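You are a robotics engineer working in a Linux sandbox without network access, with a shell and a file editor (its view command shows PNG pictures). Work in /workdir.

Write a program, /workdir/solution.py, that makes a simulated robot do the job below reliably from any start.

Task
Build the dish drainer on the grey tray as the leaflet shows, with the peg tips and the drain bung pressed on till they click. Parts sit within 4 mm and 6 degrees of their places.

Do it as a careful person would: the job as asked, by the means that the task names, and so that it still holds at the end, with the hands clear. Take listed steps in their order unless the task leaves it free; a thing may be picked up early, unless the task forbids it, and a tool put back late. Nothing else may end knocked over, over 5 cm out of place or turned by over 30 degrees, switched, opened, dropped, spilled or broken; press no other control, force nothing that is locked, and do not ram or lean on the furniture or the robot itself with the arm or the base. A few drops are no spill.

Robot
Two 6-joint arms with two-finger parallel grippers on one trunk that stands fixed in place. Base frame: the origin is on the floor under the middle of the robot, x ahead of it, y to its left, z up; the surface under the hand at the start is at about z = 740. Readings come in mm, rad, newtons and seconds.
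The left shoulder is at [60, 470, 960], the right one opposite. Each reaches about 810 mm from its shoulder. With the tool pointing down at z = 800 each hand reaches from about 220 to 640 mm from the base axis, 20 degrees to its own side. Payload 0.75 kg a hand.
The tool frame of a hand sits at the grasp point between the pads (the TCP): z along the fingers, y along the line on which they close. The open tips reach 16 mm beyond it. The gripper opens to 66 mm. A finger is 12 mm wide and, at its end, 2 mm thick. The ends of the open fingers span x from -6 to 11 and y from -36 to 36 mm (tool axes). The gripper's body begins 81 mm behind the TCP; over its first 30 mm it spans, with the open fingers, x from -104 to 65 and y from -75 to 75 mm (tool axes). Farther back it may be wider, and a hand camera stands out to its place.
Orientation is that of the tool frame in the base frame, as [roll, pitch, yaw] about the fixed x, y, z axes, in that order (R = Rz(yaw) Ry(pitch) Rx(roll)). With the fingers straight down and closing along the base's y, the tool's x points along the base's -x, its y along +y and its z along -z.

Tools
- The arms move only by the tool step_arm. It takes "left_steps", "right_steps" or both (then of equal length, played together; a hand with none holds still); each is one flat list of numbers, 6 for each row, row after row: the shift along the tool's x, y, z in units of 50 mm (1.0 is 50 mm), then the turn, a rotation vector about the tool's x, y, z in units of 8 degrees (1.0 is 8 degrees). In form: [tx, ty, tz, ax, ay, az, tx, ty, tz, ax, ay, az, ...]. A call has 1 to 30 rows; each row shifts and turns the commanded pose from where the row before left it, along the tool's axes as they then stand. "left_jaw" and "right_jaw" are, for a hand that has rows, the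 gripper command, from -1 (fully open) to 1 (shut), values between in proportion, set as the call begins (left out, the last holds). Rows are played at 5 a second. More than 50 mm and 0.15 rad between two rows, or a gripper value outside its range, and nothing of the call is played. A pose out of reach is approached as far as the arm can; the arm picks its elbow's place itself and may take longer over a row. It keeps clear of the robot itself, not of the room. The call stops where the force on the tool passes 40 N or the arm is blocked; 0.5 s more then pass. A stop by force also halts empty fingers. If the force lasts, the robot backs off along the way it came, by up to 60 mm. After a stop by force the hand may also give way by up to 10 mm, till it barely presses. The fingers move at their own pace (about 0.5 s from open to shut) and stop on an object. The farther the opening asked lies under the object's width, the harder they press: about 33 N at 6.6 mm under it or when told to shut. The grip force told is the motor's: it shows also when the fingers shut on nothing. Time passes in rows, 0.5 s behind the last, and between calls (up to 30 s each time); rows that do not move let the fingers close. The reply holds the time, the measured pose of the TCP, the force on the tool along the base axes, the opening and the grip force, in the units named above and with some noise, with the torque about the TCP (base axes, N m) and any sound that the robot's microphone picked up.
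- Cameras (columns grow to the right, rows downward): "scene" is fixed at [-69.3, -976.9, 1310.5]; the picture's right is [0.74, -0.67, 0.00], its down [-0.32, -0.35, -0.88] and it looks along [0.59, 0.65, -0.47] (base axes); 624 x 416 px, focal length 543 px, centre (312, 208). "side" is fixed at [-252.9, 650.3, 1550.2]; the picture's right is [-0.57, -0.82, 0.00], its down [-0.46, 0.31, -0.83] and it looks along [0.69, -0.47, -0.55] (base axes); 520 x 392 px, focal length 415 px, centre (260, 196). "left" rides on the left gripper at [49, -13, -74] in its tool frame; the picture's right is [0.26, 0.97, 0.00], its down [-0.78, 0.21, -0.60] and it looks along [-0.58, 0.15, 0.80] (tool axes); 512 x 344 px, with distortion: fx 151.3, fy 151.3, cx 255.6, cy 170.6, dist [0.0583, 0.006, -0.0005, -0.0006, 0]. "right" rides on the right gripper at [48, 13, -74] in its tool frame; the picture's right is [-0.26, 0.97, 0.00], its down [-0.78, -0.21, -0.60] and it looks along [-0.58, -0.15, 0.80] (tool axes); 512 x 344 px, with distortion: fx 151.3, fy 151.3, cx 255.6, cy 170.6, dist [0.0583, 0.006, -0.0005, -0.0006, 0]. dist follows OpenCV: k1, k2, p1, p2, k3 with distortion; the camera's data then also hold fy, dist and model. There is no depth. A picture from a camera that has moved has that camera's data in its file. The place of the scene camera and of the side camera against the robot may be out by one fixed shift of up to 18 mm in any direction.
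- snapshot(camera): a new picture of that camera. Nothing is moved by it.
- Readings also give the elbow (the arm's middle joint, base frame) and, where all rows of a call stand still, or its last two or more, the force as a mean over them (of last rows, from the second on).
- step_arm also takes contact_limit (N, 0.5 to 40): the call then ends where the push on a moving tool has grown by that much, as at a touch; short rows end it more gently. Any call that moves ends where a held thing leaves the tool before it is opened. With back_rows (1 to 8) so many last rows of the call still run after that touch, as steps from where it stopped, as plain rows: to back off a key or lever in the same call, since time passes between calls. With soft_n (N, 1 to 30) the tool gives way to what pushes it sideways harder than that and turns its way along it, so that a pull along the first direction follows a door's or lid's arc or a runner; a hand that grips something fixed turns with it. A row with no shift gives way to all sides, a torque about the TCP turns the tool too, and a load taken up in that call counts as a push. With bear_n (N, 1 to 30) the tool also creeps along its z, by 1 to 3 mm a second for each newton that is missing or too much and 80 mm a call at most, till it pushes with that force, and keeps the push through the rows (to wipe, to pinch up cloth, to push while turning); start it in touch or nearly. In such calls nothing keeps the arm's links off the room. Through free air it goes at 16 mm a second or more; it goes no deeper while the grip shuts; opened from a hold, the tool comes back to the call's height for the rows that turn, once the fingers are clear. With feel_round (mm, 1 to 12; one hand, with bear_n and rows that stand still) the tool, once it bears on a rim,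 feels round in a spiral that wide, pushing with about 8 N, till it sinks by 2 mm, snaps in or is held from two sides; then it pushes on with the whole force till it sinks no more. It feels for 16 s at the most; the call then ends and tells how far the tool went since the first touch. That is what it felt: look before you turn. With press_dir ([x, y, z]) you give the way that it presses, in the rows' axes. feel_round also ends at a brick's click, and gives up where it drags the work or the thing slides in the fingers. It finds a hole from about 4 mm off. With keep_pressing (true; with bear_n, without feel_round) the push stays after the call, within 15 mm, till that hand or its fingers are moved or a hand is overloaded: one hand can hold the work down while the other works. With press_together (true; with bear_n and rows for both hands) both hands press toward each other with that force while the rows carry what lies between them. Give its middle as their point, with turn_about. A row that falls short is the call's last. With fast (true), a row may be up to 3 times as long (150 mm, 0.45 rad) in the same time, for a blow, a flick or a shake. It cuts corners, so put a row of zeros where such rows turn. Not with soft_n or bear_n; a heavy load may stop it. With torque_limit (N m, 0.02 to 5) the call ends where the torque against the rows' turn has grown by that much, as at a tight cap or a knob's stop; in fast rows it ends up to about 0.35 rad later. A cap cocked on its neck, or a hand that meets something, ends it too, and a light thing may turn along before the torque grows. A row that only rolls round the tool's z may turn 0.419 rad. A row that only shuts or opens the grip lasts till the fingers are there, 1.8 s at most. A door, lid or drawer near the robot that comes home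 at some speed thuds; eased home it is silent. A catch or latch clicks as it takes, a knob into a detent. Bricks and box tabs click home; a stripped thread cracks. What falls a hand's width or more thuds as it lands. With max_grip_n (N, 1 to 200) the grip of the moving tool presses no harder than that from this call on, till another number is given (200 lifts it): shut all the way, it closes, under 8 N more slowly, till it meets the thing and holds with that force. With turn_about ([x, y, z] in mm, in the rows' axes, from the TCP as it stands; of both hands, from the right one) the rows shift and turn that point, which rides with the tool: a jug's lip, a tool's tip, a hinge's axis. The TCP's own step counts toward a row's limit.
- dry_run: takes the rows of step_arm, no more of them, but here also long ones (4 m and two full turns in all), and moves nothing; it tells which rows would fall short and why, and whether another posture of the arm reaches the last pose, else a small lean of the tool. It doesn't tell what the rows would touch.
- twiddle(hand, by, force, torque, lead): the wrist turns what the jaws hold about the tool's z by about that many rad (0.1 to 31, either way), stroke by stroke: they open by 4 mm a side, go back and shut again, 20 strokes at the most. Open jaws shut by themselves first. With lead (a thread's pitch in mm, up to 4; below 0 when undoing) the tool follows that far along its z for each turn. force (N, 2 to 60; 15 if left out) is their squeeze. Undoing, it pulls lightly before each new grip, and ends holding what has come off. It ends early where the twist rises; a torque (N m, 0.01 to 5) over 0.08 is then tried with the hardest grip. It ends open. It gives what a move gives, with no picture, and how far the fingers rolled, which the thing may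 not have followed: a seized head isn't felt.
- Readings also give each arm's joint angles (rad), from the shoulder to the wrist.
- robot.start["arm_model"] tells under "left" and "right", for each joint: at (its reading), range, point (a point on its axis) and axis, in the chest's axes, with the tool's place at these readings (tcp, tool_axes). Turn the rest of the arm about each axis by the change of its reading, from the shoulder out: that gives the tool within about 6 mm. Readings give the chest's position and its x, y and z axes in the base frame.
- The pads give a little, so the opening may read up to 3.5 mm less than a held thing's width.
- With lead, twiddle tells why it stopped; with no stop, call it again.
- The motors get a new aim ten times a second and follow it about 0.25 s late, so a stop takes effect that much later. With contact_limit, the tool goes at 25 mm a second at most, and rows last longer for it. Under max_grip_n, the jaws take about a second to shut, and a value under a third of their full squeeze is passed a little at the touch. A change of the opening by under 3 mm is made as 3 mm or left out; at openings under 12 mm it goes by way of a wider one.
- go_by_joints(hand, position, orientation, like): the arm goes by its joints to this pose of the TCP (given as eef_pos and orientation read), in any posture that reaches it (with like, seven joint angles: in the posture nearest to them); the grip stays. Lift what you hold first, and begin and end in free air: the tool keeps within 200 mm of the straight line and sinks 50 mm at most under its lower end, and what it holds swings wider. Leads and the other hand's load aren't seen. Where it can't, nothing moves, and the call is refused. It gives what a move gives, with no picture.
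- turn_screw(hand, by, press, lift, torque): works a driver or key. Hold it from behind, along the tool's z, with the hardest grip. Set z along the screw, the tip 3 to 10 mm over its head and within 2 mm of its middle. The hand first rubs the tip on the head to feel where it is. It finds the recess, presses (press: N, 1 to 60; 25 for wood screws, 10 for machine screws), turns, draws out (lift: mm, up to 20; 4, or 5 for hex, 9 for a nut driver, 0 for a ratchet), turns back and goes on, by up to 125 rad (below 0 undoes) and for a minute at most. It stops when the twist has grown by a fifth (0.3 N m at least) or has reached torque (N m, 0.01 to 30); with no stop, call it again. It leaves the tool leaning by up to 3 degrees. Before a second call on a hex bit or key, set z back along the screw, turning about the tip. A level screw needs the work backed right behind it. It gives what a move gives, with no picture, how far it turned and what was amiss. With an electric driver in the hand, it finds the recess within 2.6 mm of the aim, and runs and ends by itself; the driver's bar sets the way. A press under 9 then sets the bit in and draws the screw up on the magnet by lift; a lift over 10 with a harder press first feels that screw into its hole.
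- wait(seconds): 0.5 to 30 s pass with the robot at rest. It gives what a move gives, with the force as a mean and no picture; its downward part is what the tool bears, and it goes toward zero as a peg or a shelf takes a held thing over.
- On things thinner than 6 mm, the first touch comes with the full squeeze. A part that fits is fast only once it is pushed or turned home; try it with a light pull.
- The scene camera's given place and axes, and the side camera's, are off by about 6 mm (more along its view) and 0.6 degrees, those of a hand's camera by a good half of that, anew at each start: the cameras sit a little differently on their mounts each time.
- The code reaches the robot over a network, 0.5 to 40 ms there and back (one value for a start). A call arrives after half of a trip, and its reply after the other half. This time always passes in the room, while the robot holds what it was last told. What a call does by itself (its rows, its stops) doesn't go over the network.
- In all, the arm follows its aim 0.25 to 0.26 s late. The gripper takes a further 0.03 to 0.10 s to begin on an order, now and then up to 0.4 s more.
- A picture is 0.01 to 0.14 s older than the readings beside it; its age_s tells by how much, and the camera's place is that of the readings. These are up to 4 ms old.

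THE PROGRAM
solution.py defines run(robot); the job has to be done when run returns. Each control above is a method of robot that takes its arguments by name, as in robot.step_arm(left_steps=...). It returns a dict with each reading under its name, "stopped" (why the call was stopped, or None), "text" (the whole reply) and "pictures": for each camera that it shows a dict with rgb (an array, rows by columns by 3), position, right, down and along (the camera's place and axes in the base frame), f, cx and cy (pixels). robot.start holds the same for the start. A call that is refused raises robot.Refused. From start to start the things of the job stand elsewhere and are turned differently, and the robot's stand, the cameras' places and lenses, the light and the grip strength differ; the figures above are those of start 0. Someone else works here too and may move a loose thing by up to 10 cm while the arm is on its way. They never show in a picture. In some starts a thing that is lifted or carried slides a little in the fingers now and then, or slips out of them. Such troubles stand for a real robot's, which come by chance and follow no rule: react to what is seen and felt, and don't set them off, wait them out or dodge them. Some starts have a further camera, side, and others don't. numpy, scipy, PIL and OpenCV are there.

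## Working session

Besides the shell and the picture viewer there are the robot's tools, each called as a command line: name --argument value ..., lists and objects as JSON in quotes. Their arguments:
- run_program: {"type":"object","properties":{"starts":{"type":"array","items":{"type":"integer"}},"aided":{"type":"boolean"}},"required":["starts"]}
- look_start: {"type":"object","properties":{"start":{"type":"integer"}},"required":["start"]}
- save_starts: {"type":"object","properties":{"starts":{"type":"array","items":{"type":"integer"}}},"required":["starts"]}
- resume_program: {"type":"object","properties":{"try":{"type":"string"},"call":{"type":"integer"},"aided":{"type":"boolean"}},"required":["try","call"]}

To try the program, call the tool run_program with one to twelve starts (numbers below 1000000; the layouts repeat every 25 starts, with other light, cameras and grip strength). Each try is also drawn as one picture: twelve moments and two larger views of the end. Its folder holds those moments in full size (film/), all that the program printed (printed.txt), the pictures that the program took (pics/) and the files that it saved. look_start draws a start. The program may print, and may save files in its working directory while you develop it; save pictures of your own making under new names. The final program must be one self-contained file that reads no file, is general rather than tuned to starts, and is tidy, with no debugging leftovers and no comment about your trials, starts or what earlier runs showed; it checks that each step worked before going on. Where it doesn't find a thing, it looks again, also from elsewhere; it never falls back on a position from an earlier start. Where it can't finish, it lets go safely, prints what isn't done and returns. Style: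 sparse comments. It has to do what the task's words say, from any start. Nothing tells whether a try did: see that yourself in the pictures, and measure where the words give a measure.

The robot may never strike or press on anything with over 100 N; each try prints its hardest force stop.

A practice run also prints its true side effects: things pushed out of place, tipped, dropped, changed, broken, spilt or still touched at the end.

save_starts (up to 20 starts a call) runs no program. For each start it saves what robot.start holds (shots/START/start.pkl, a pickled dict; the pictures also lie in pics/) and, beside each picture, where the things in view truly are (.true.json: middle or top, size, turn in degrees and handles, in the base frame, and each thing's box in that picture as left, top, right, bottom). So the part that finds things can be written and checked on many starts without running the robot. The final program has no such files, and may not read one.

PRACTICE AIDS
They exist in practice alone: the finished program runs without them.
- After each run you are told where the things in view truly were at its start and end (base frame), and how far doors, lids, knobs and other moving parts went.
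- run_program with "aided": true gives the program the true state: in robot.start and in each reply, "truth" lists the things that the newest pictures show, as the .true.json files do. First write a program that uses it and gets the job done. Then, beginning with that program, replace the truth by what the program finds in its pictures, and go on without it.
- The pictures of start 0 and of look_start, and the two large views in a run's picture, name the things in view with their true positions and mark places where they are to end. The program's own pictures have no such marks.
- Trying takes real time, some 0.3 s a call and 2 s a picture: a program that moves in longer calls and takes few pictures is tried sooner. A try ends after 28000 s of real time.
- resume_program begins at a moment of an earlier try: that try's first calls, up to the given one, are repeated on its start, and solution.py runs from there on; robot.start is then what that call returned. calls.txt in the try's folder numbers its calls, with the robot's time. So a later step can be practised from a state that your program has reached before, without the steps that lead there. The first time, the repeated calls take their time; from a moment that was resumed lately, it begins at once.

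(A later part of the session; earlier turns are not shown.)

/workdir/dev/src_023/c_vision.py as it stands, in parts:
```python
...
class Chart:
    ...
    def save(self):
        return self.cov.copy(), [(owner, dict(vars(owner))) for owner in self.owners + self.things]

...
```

View /tmp/s1.png

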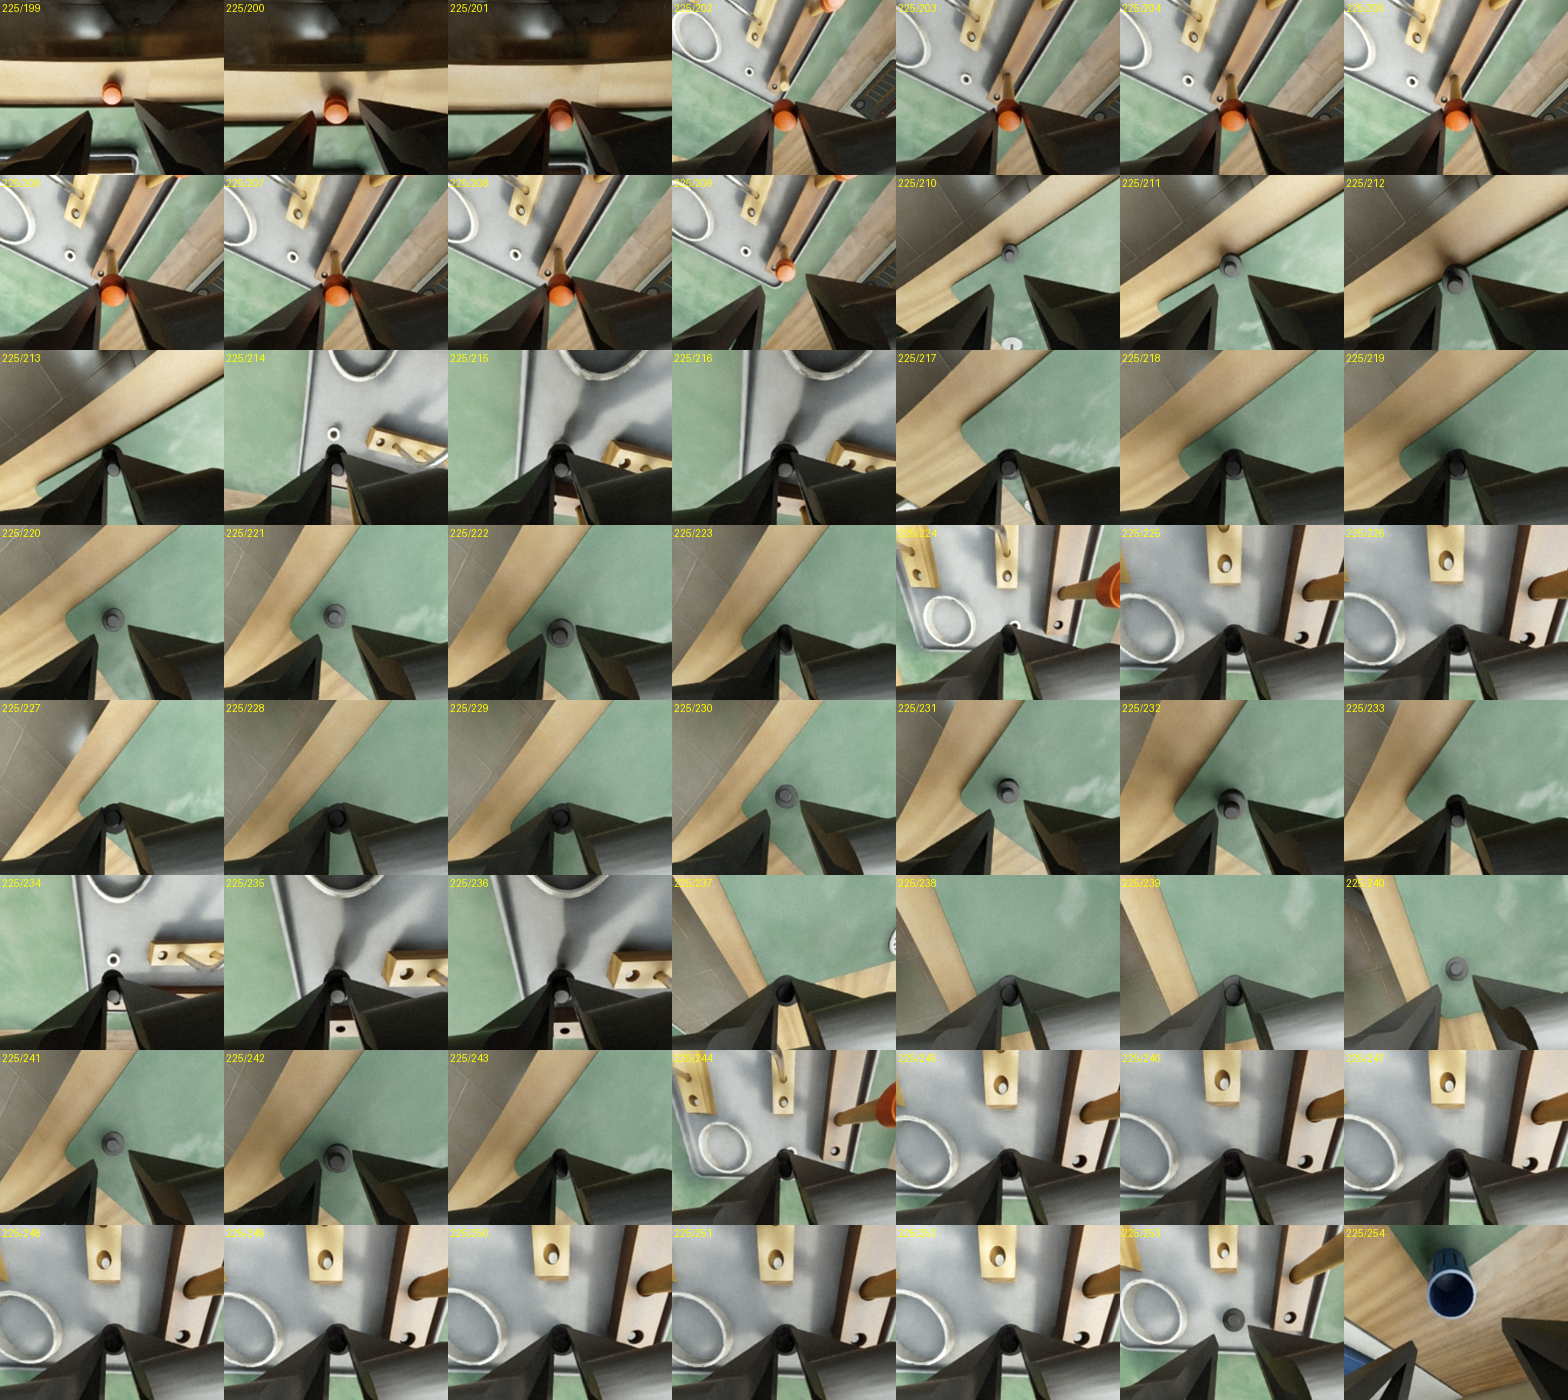

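View /tmp/s2.png

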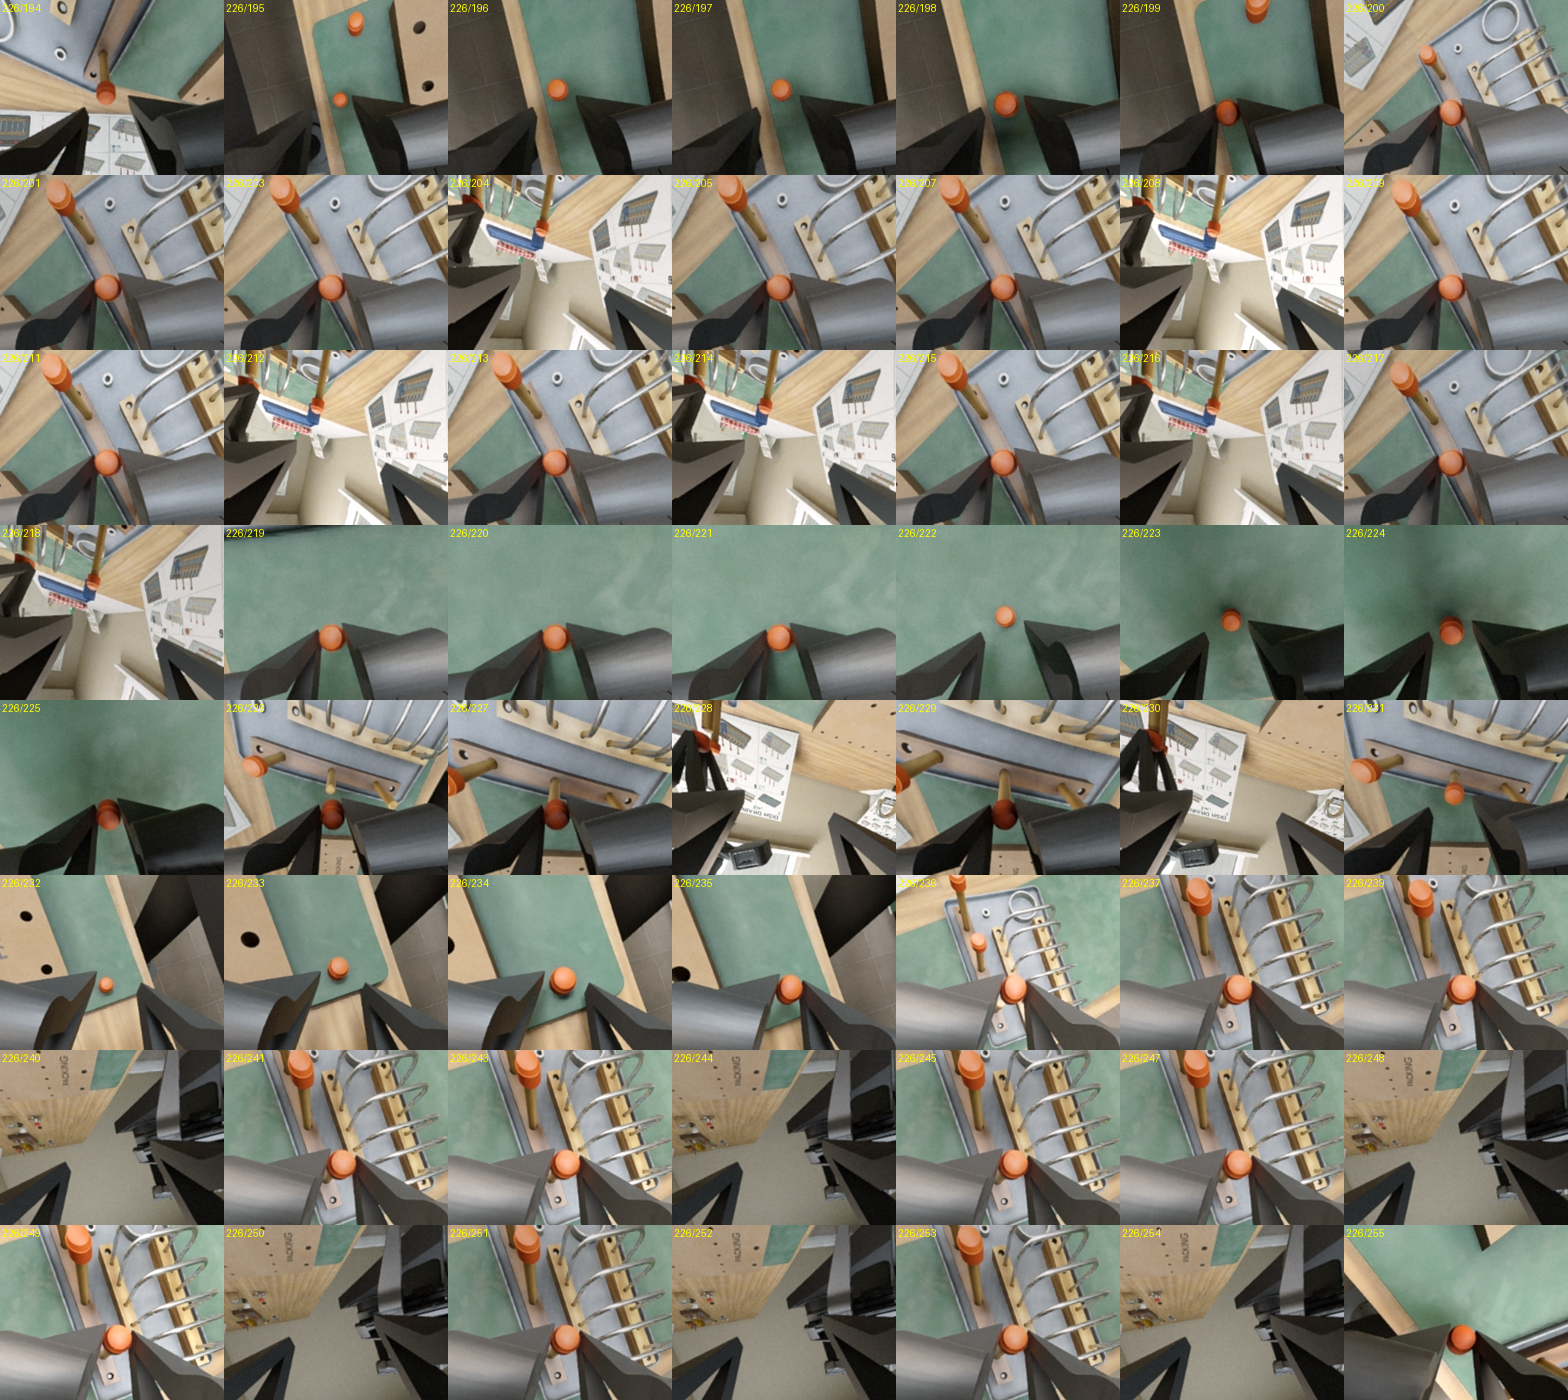

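View /tmp/s3.png

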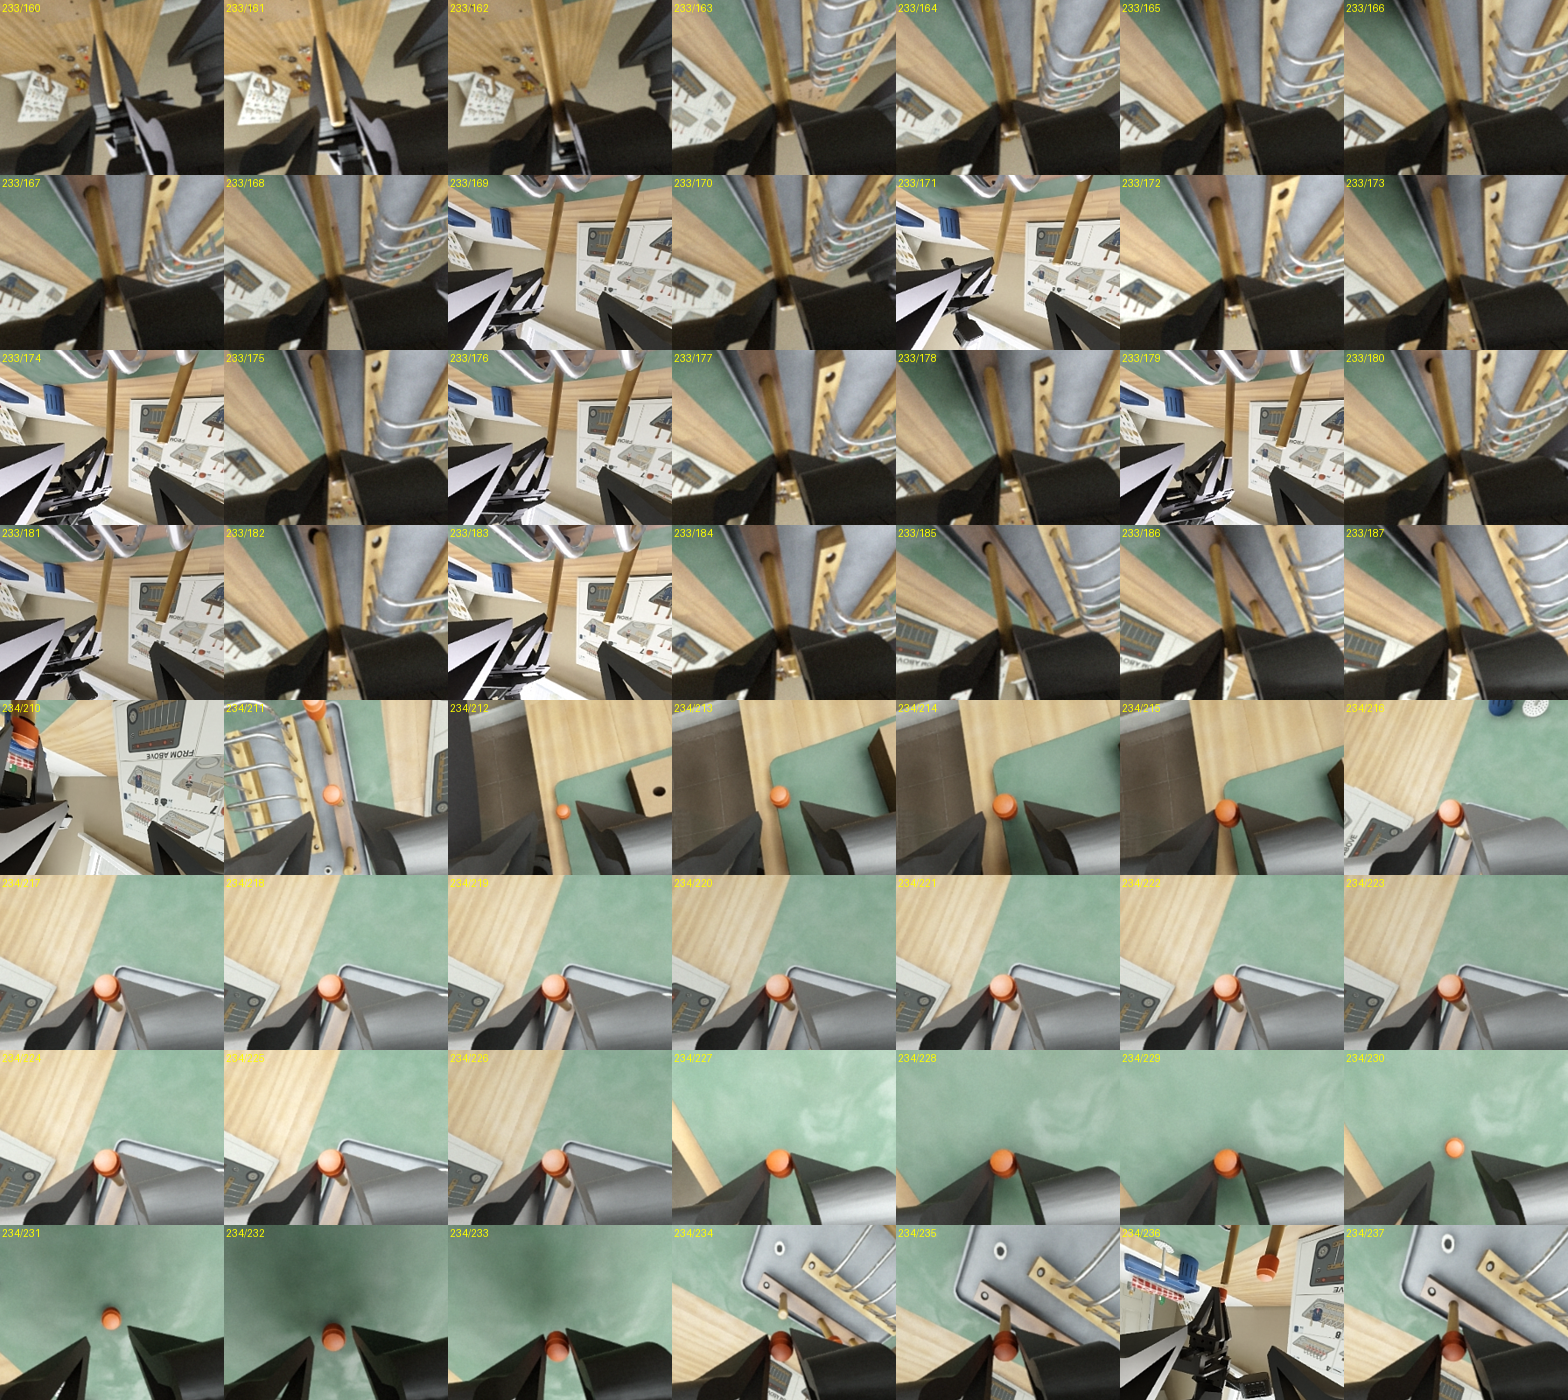

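View /tmp/s4.png

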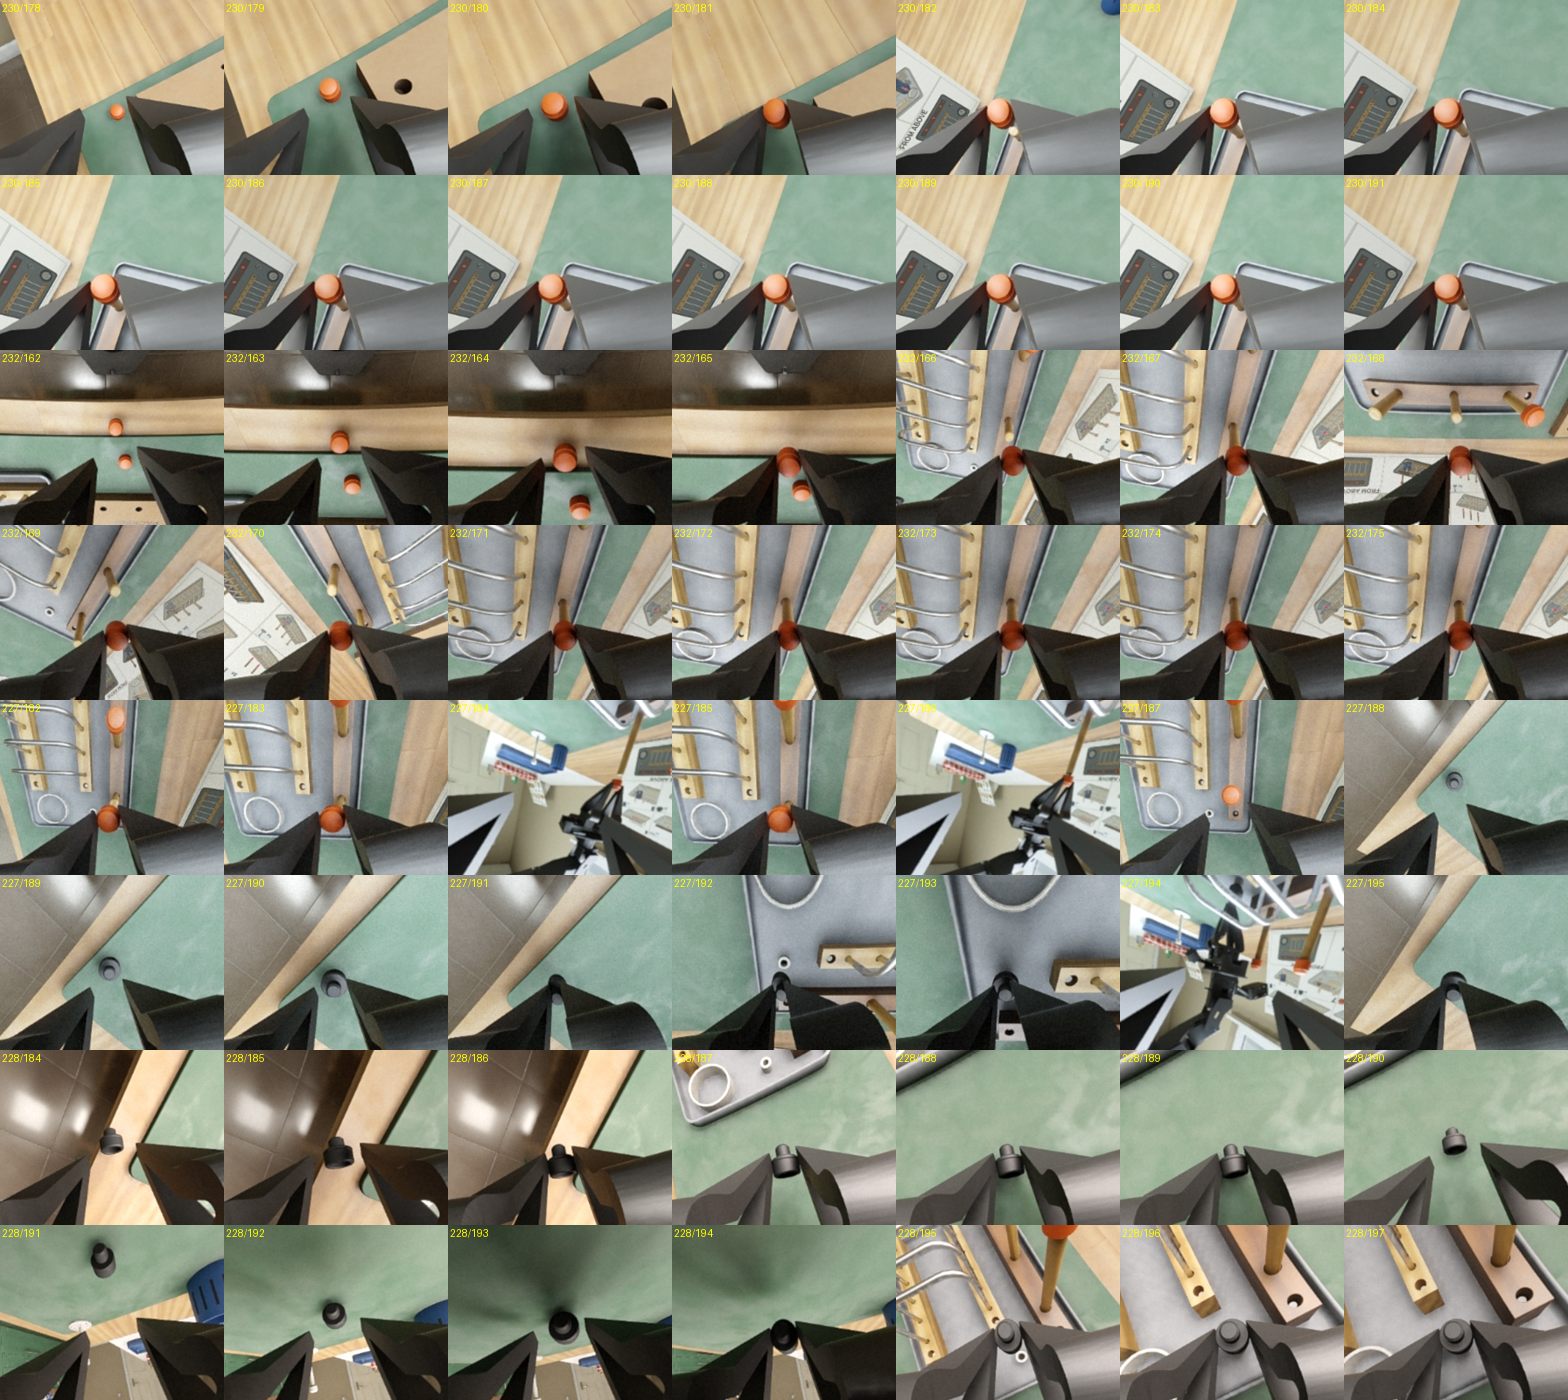

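```bash
cd /workdir; python - <<'E'
import glob,os,json
import numpy as np
from PIL import Image, ImageDraw
fs=sorted(glob.glob('runs/023_start228/pics/*.png'),key=lambda f:(int(os.path.basename(f).split('_')[0]),f))
ims=[]
for i in (15,16,17,18,19,20,21,30,31,40,49,183):
    im=Image.open(fs[i]).convert('RGB').resize((512,344)); ImageDraw.Draw(im).text((2,2),f'{i} {os.path.basename(fs[i])}',fill=(255,255,0)); ims.append(im)
W=Image.new('RGB',(512*3,344*4))
for k,im in enumerate(ims): W.paste(im,(512*(k%3),344*(k//3)))
W.save('/tmp/s5.png')
E
```

```text
(no output)
```

View /tmp/s5.png

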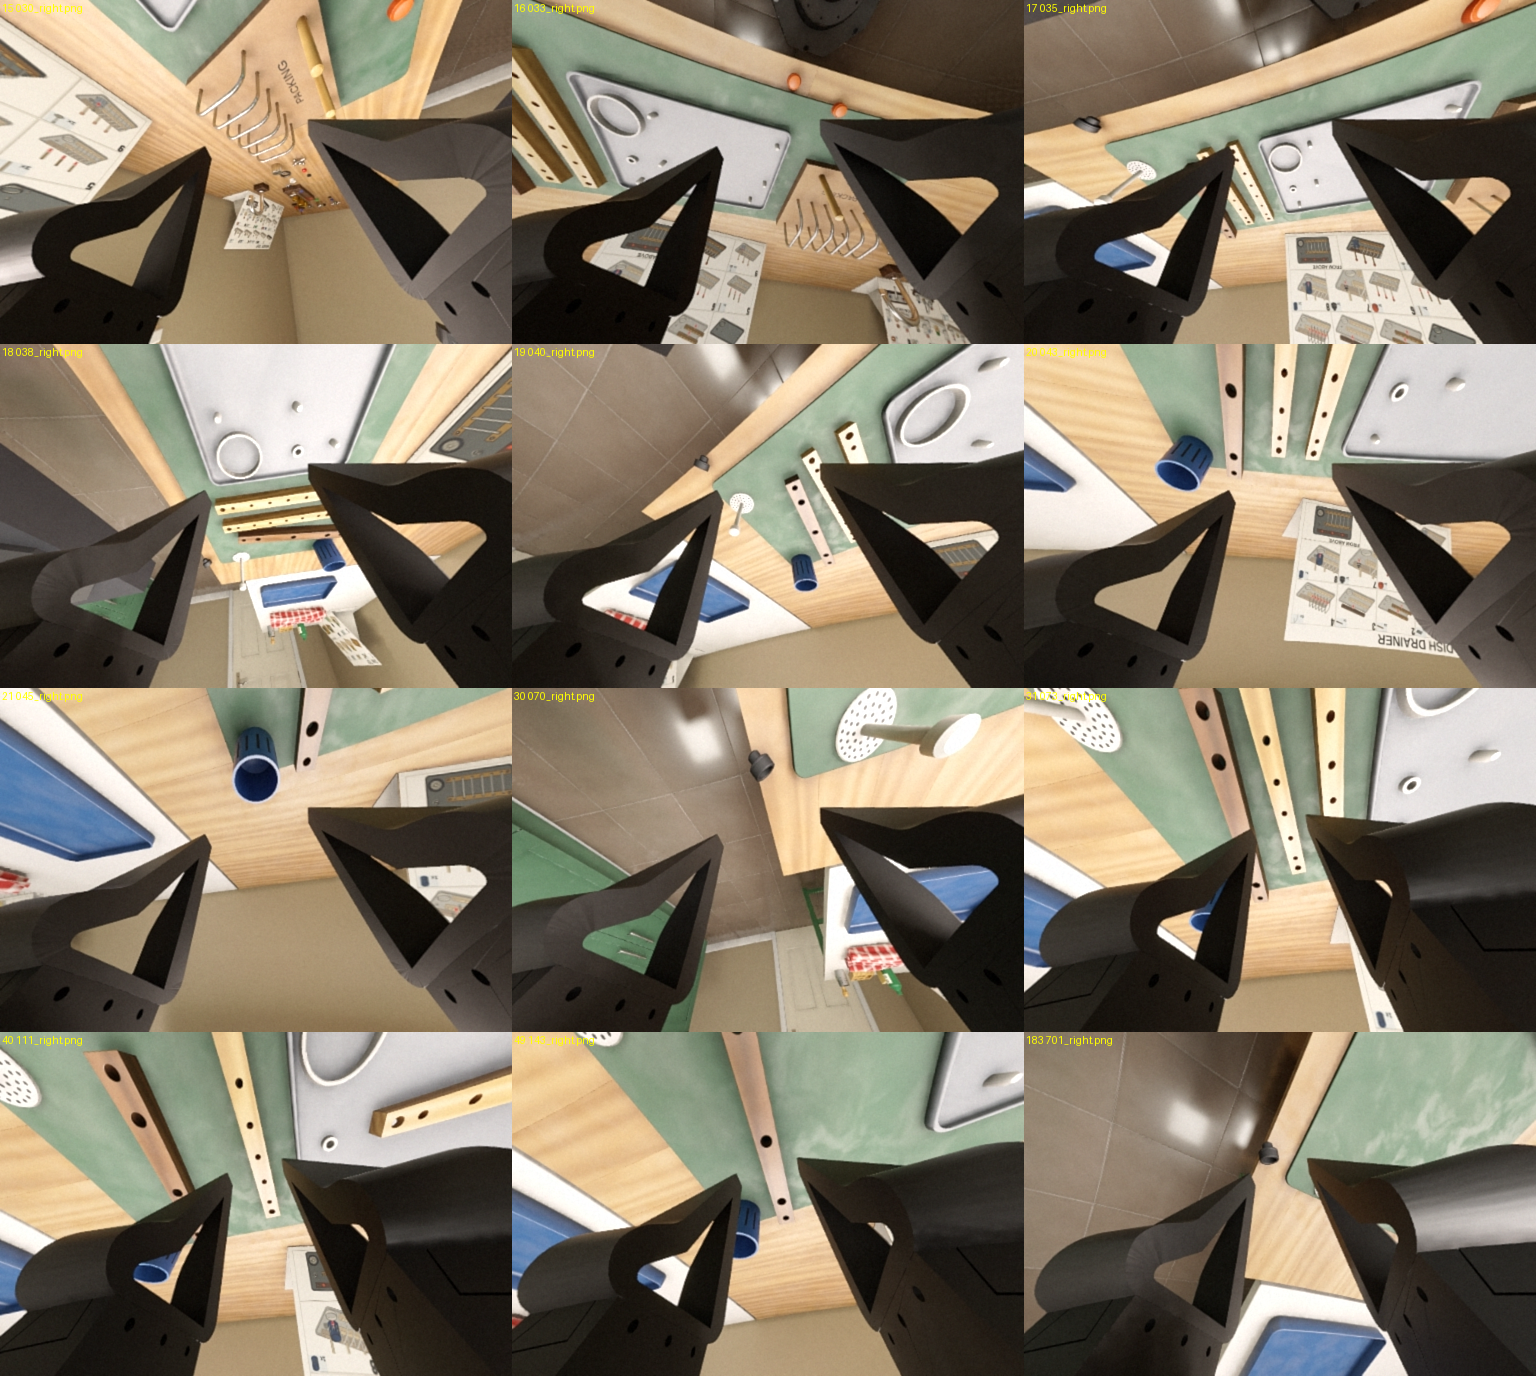

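```bash
cd /workdir; for d in runs/023_start2*; do cmp -s solution.py $d/solution.py || echo differs $d; done; grep -n "^import\|^from" solution.py; grep -n "open(\|pickle\|np\.load\|imread\|imwrite\|truth" solution.py; grep -c "print(" solution.py; python -m py_compile solution.py && echo compiles
```

```text
7:import collections
8:import contextlib
9:import copy
10:import functools
11:import itertools
12:from types import SimpleNamespace
14:import cv2
15:import numpy as np
16:from scipy import ndimage
17:from scipy.spatial import ConvexHull
18:from scipy.spatial.transform import Rotation
2
compiles
```

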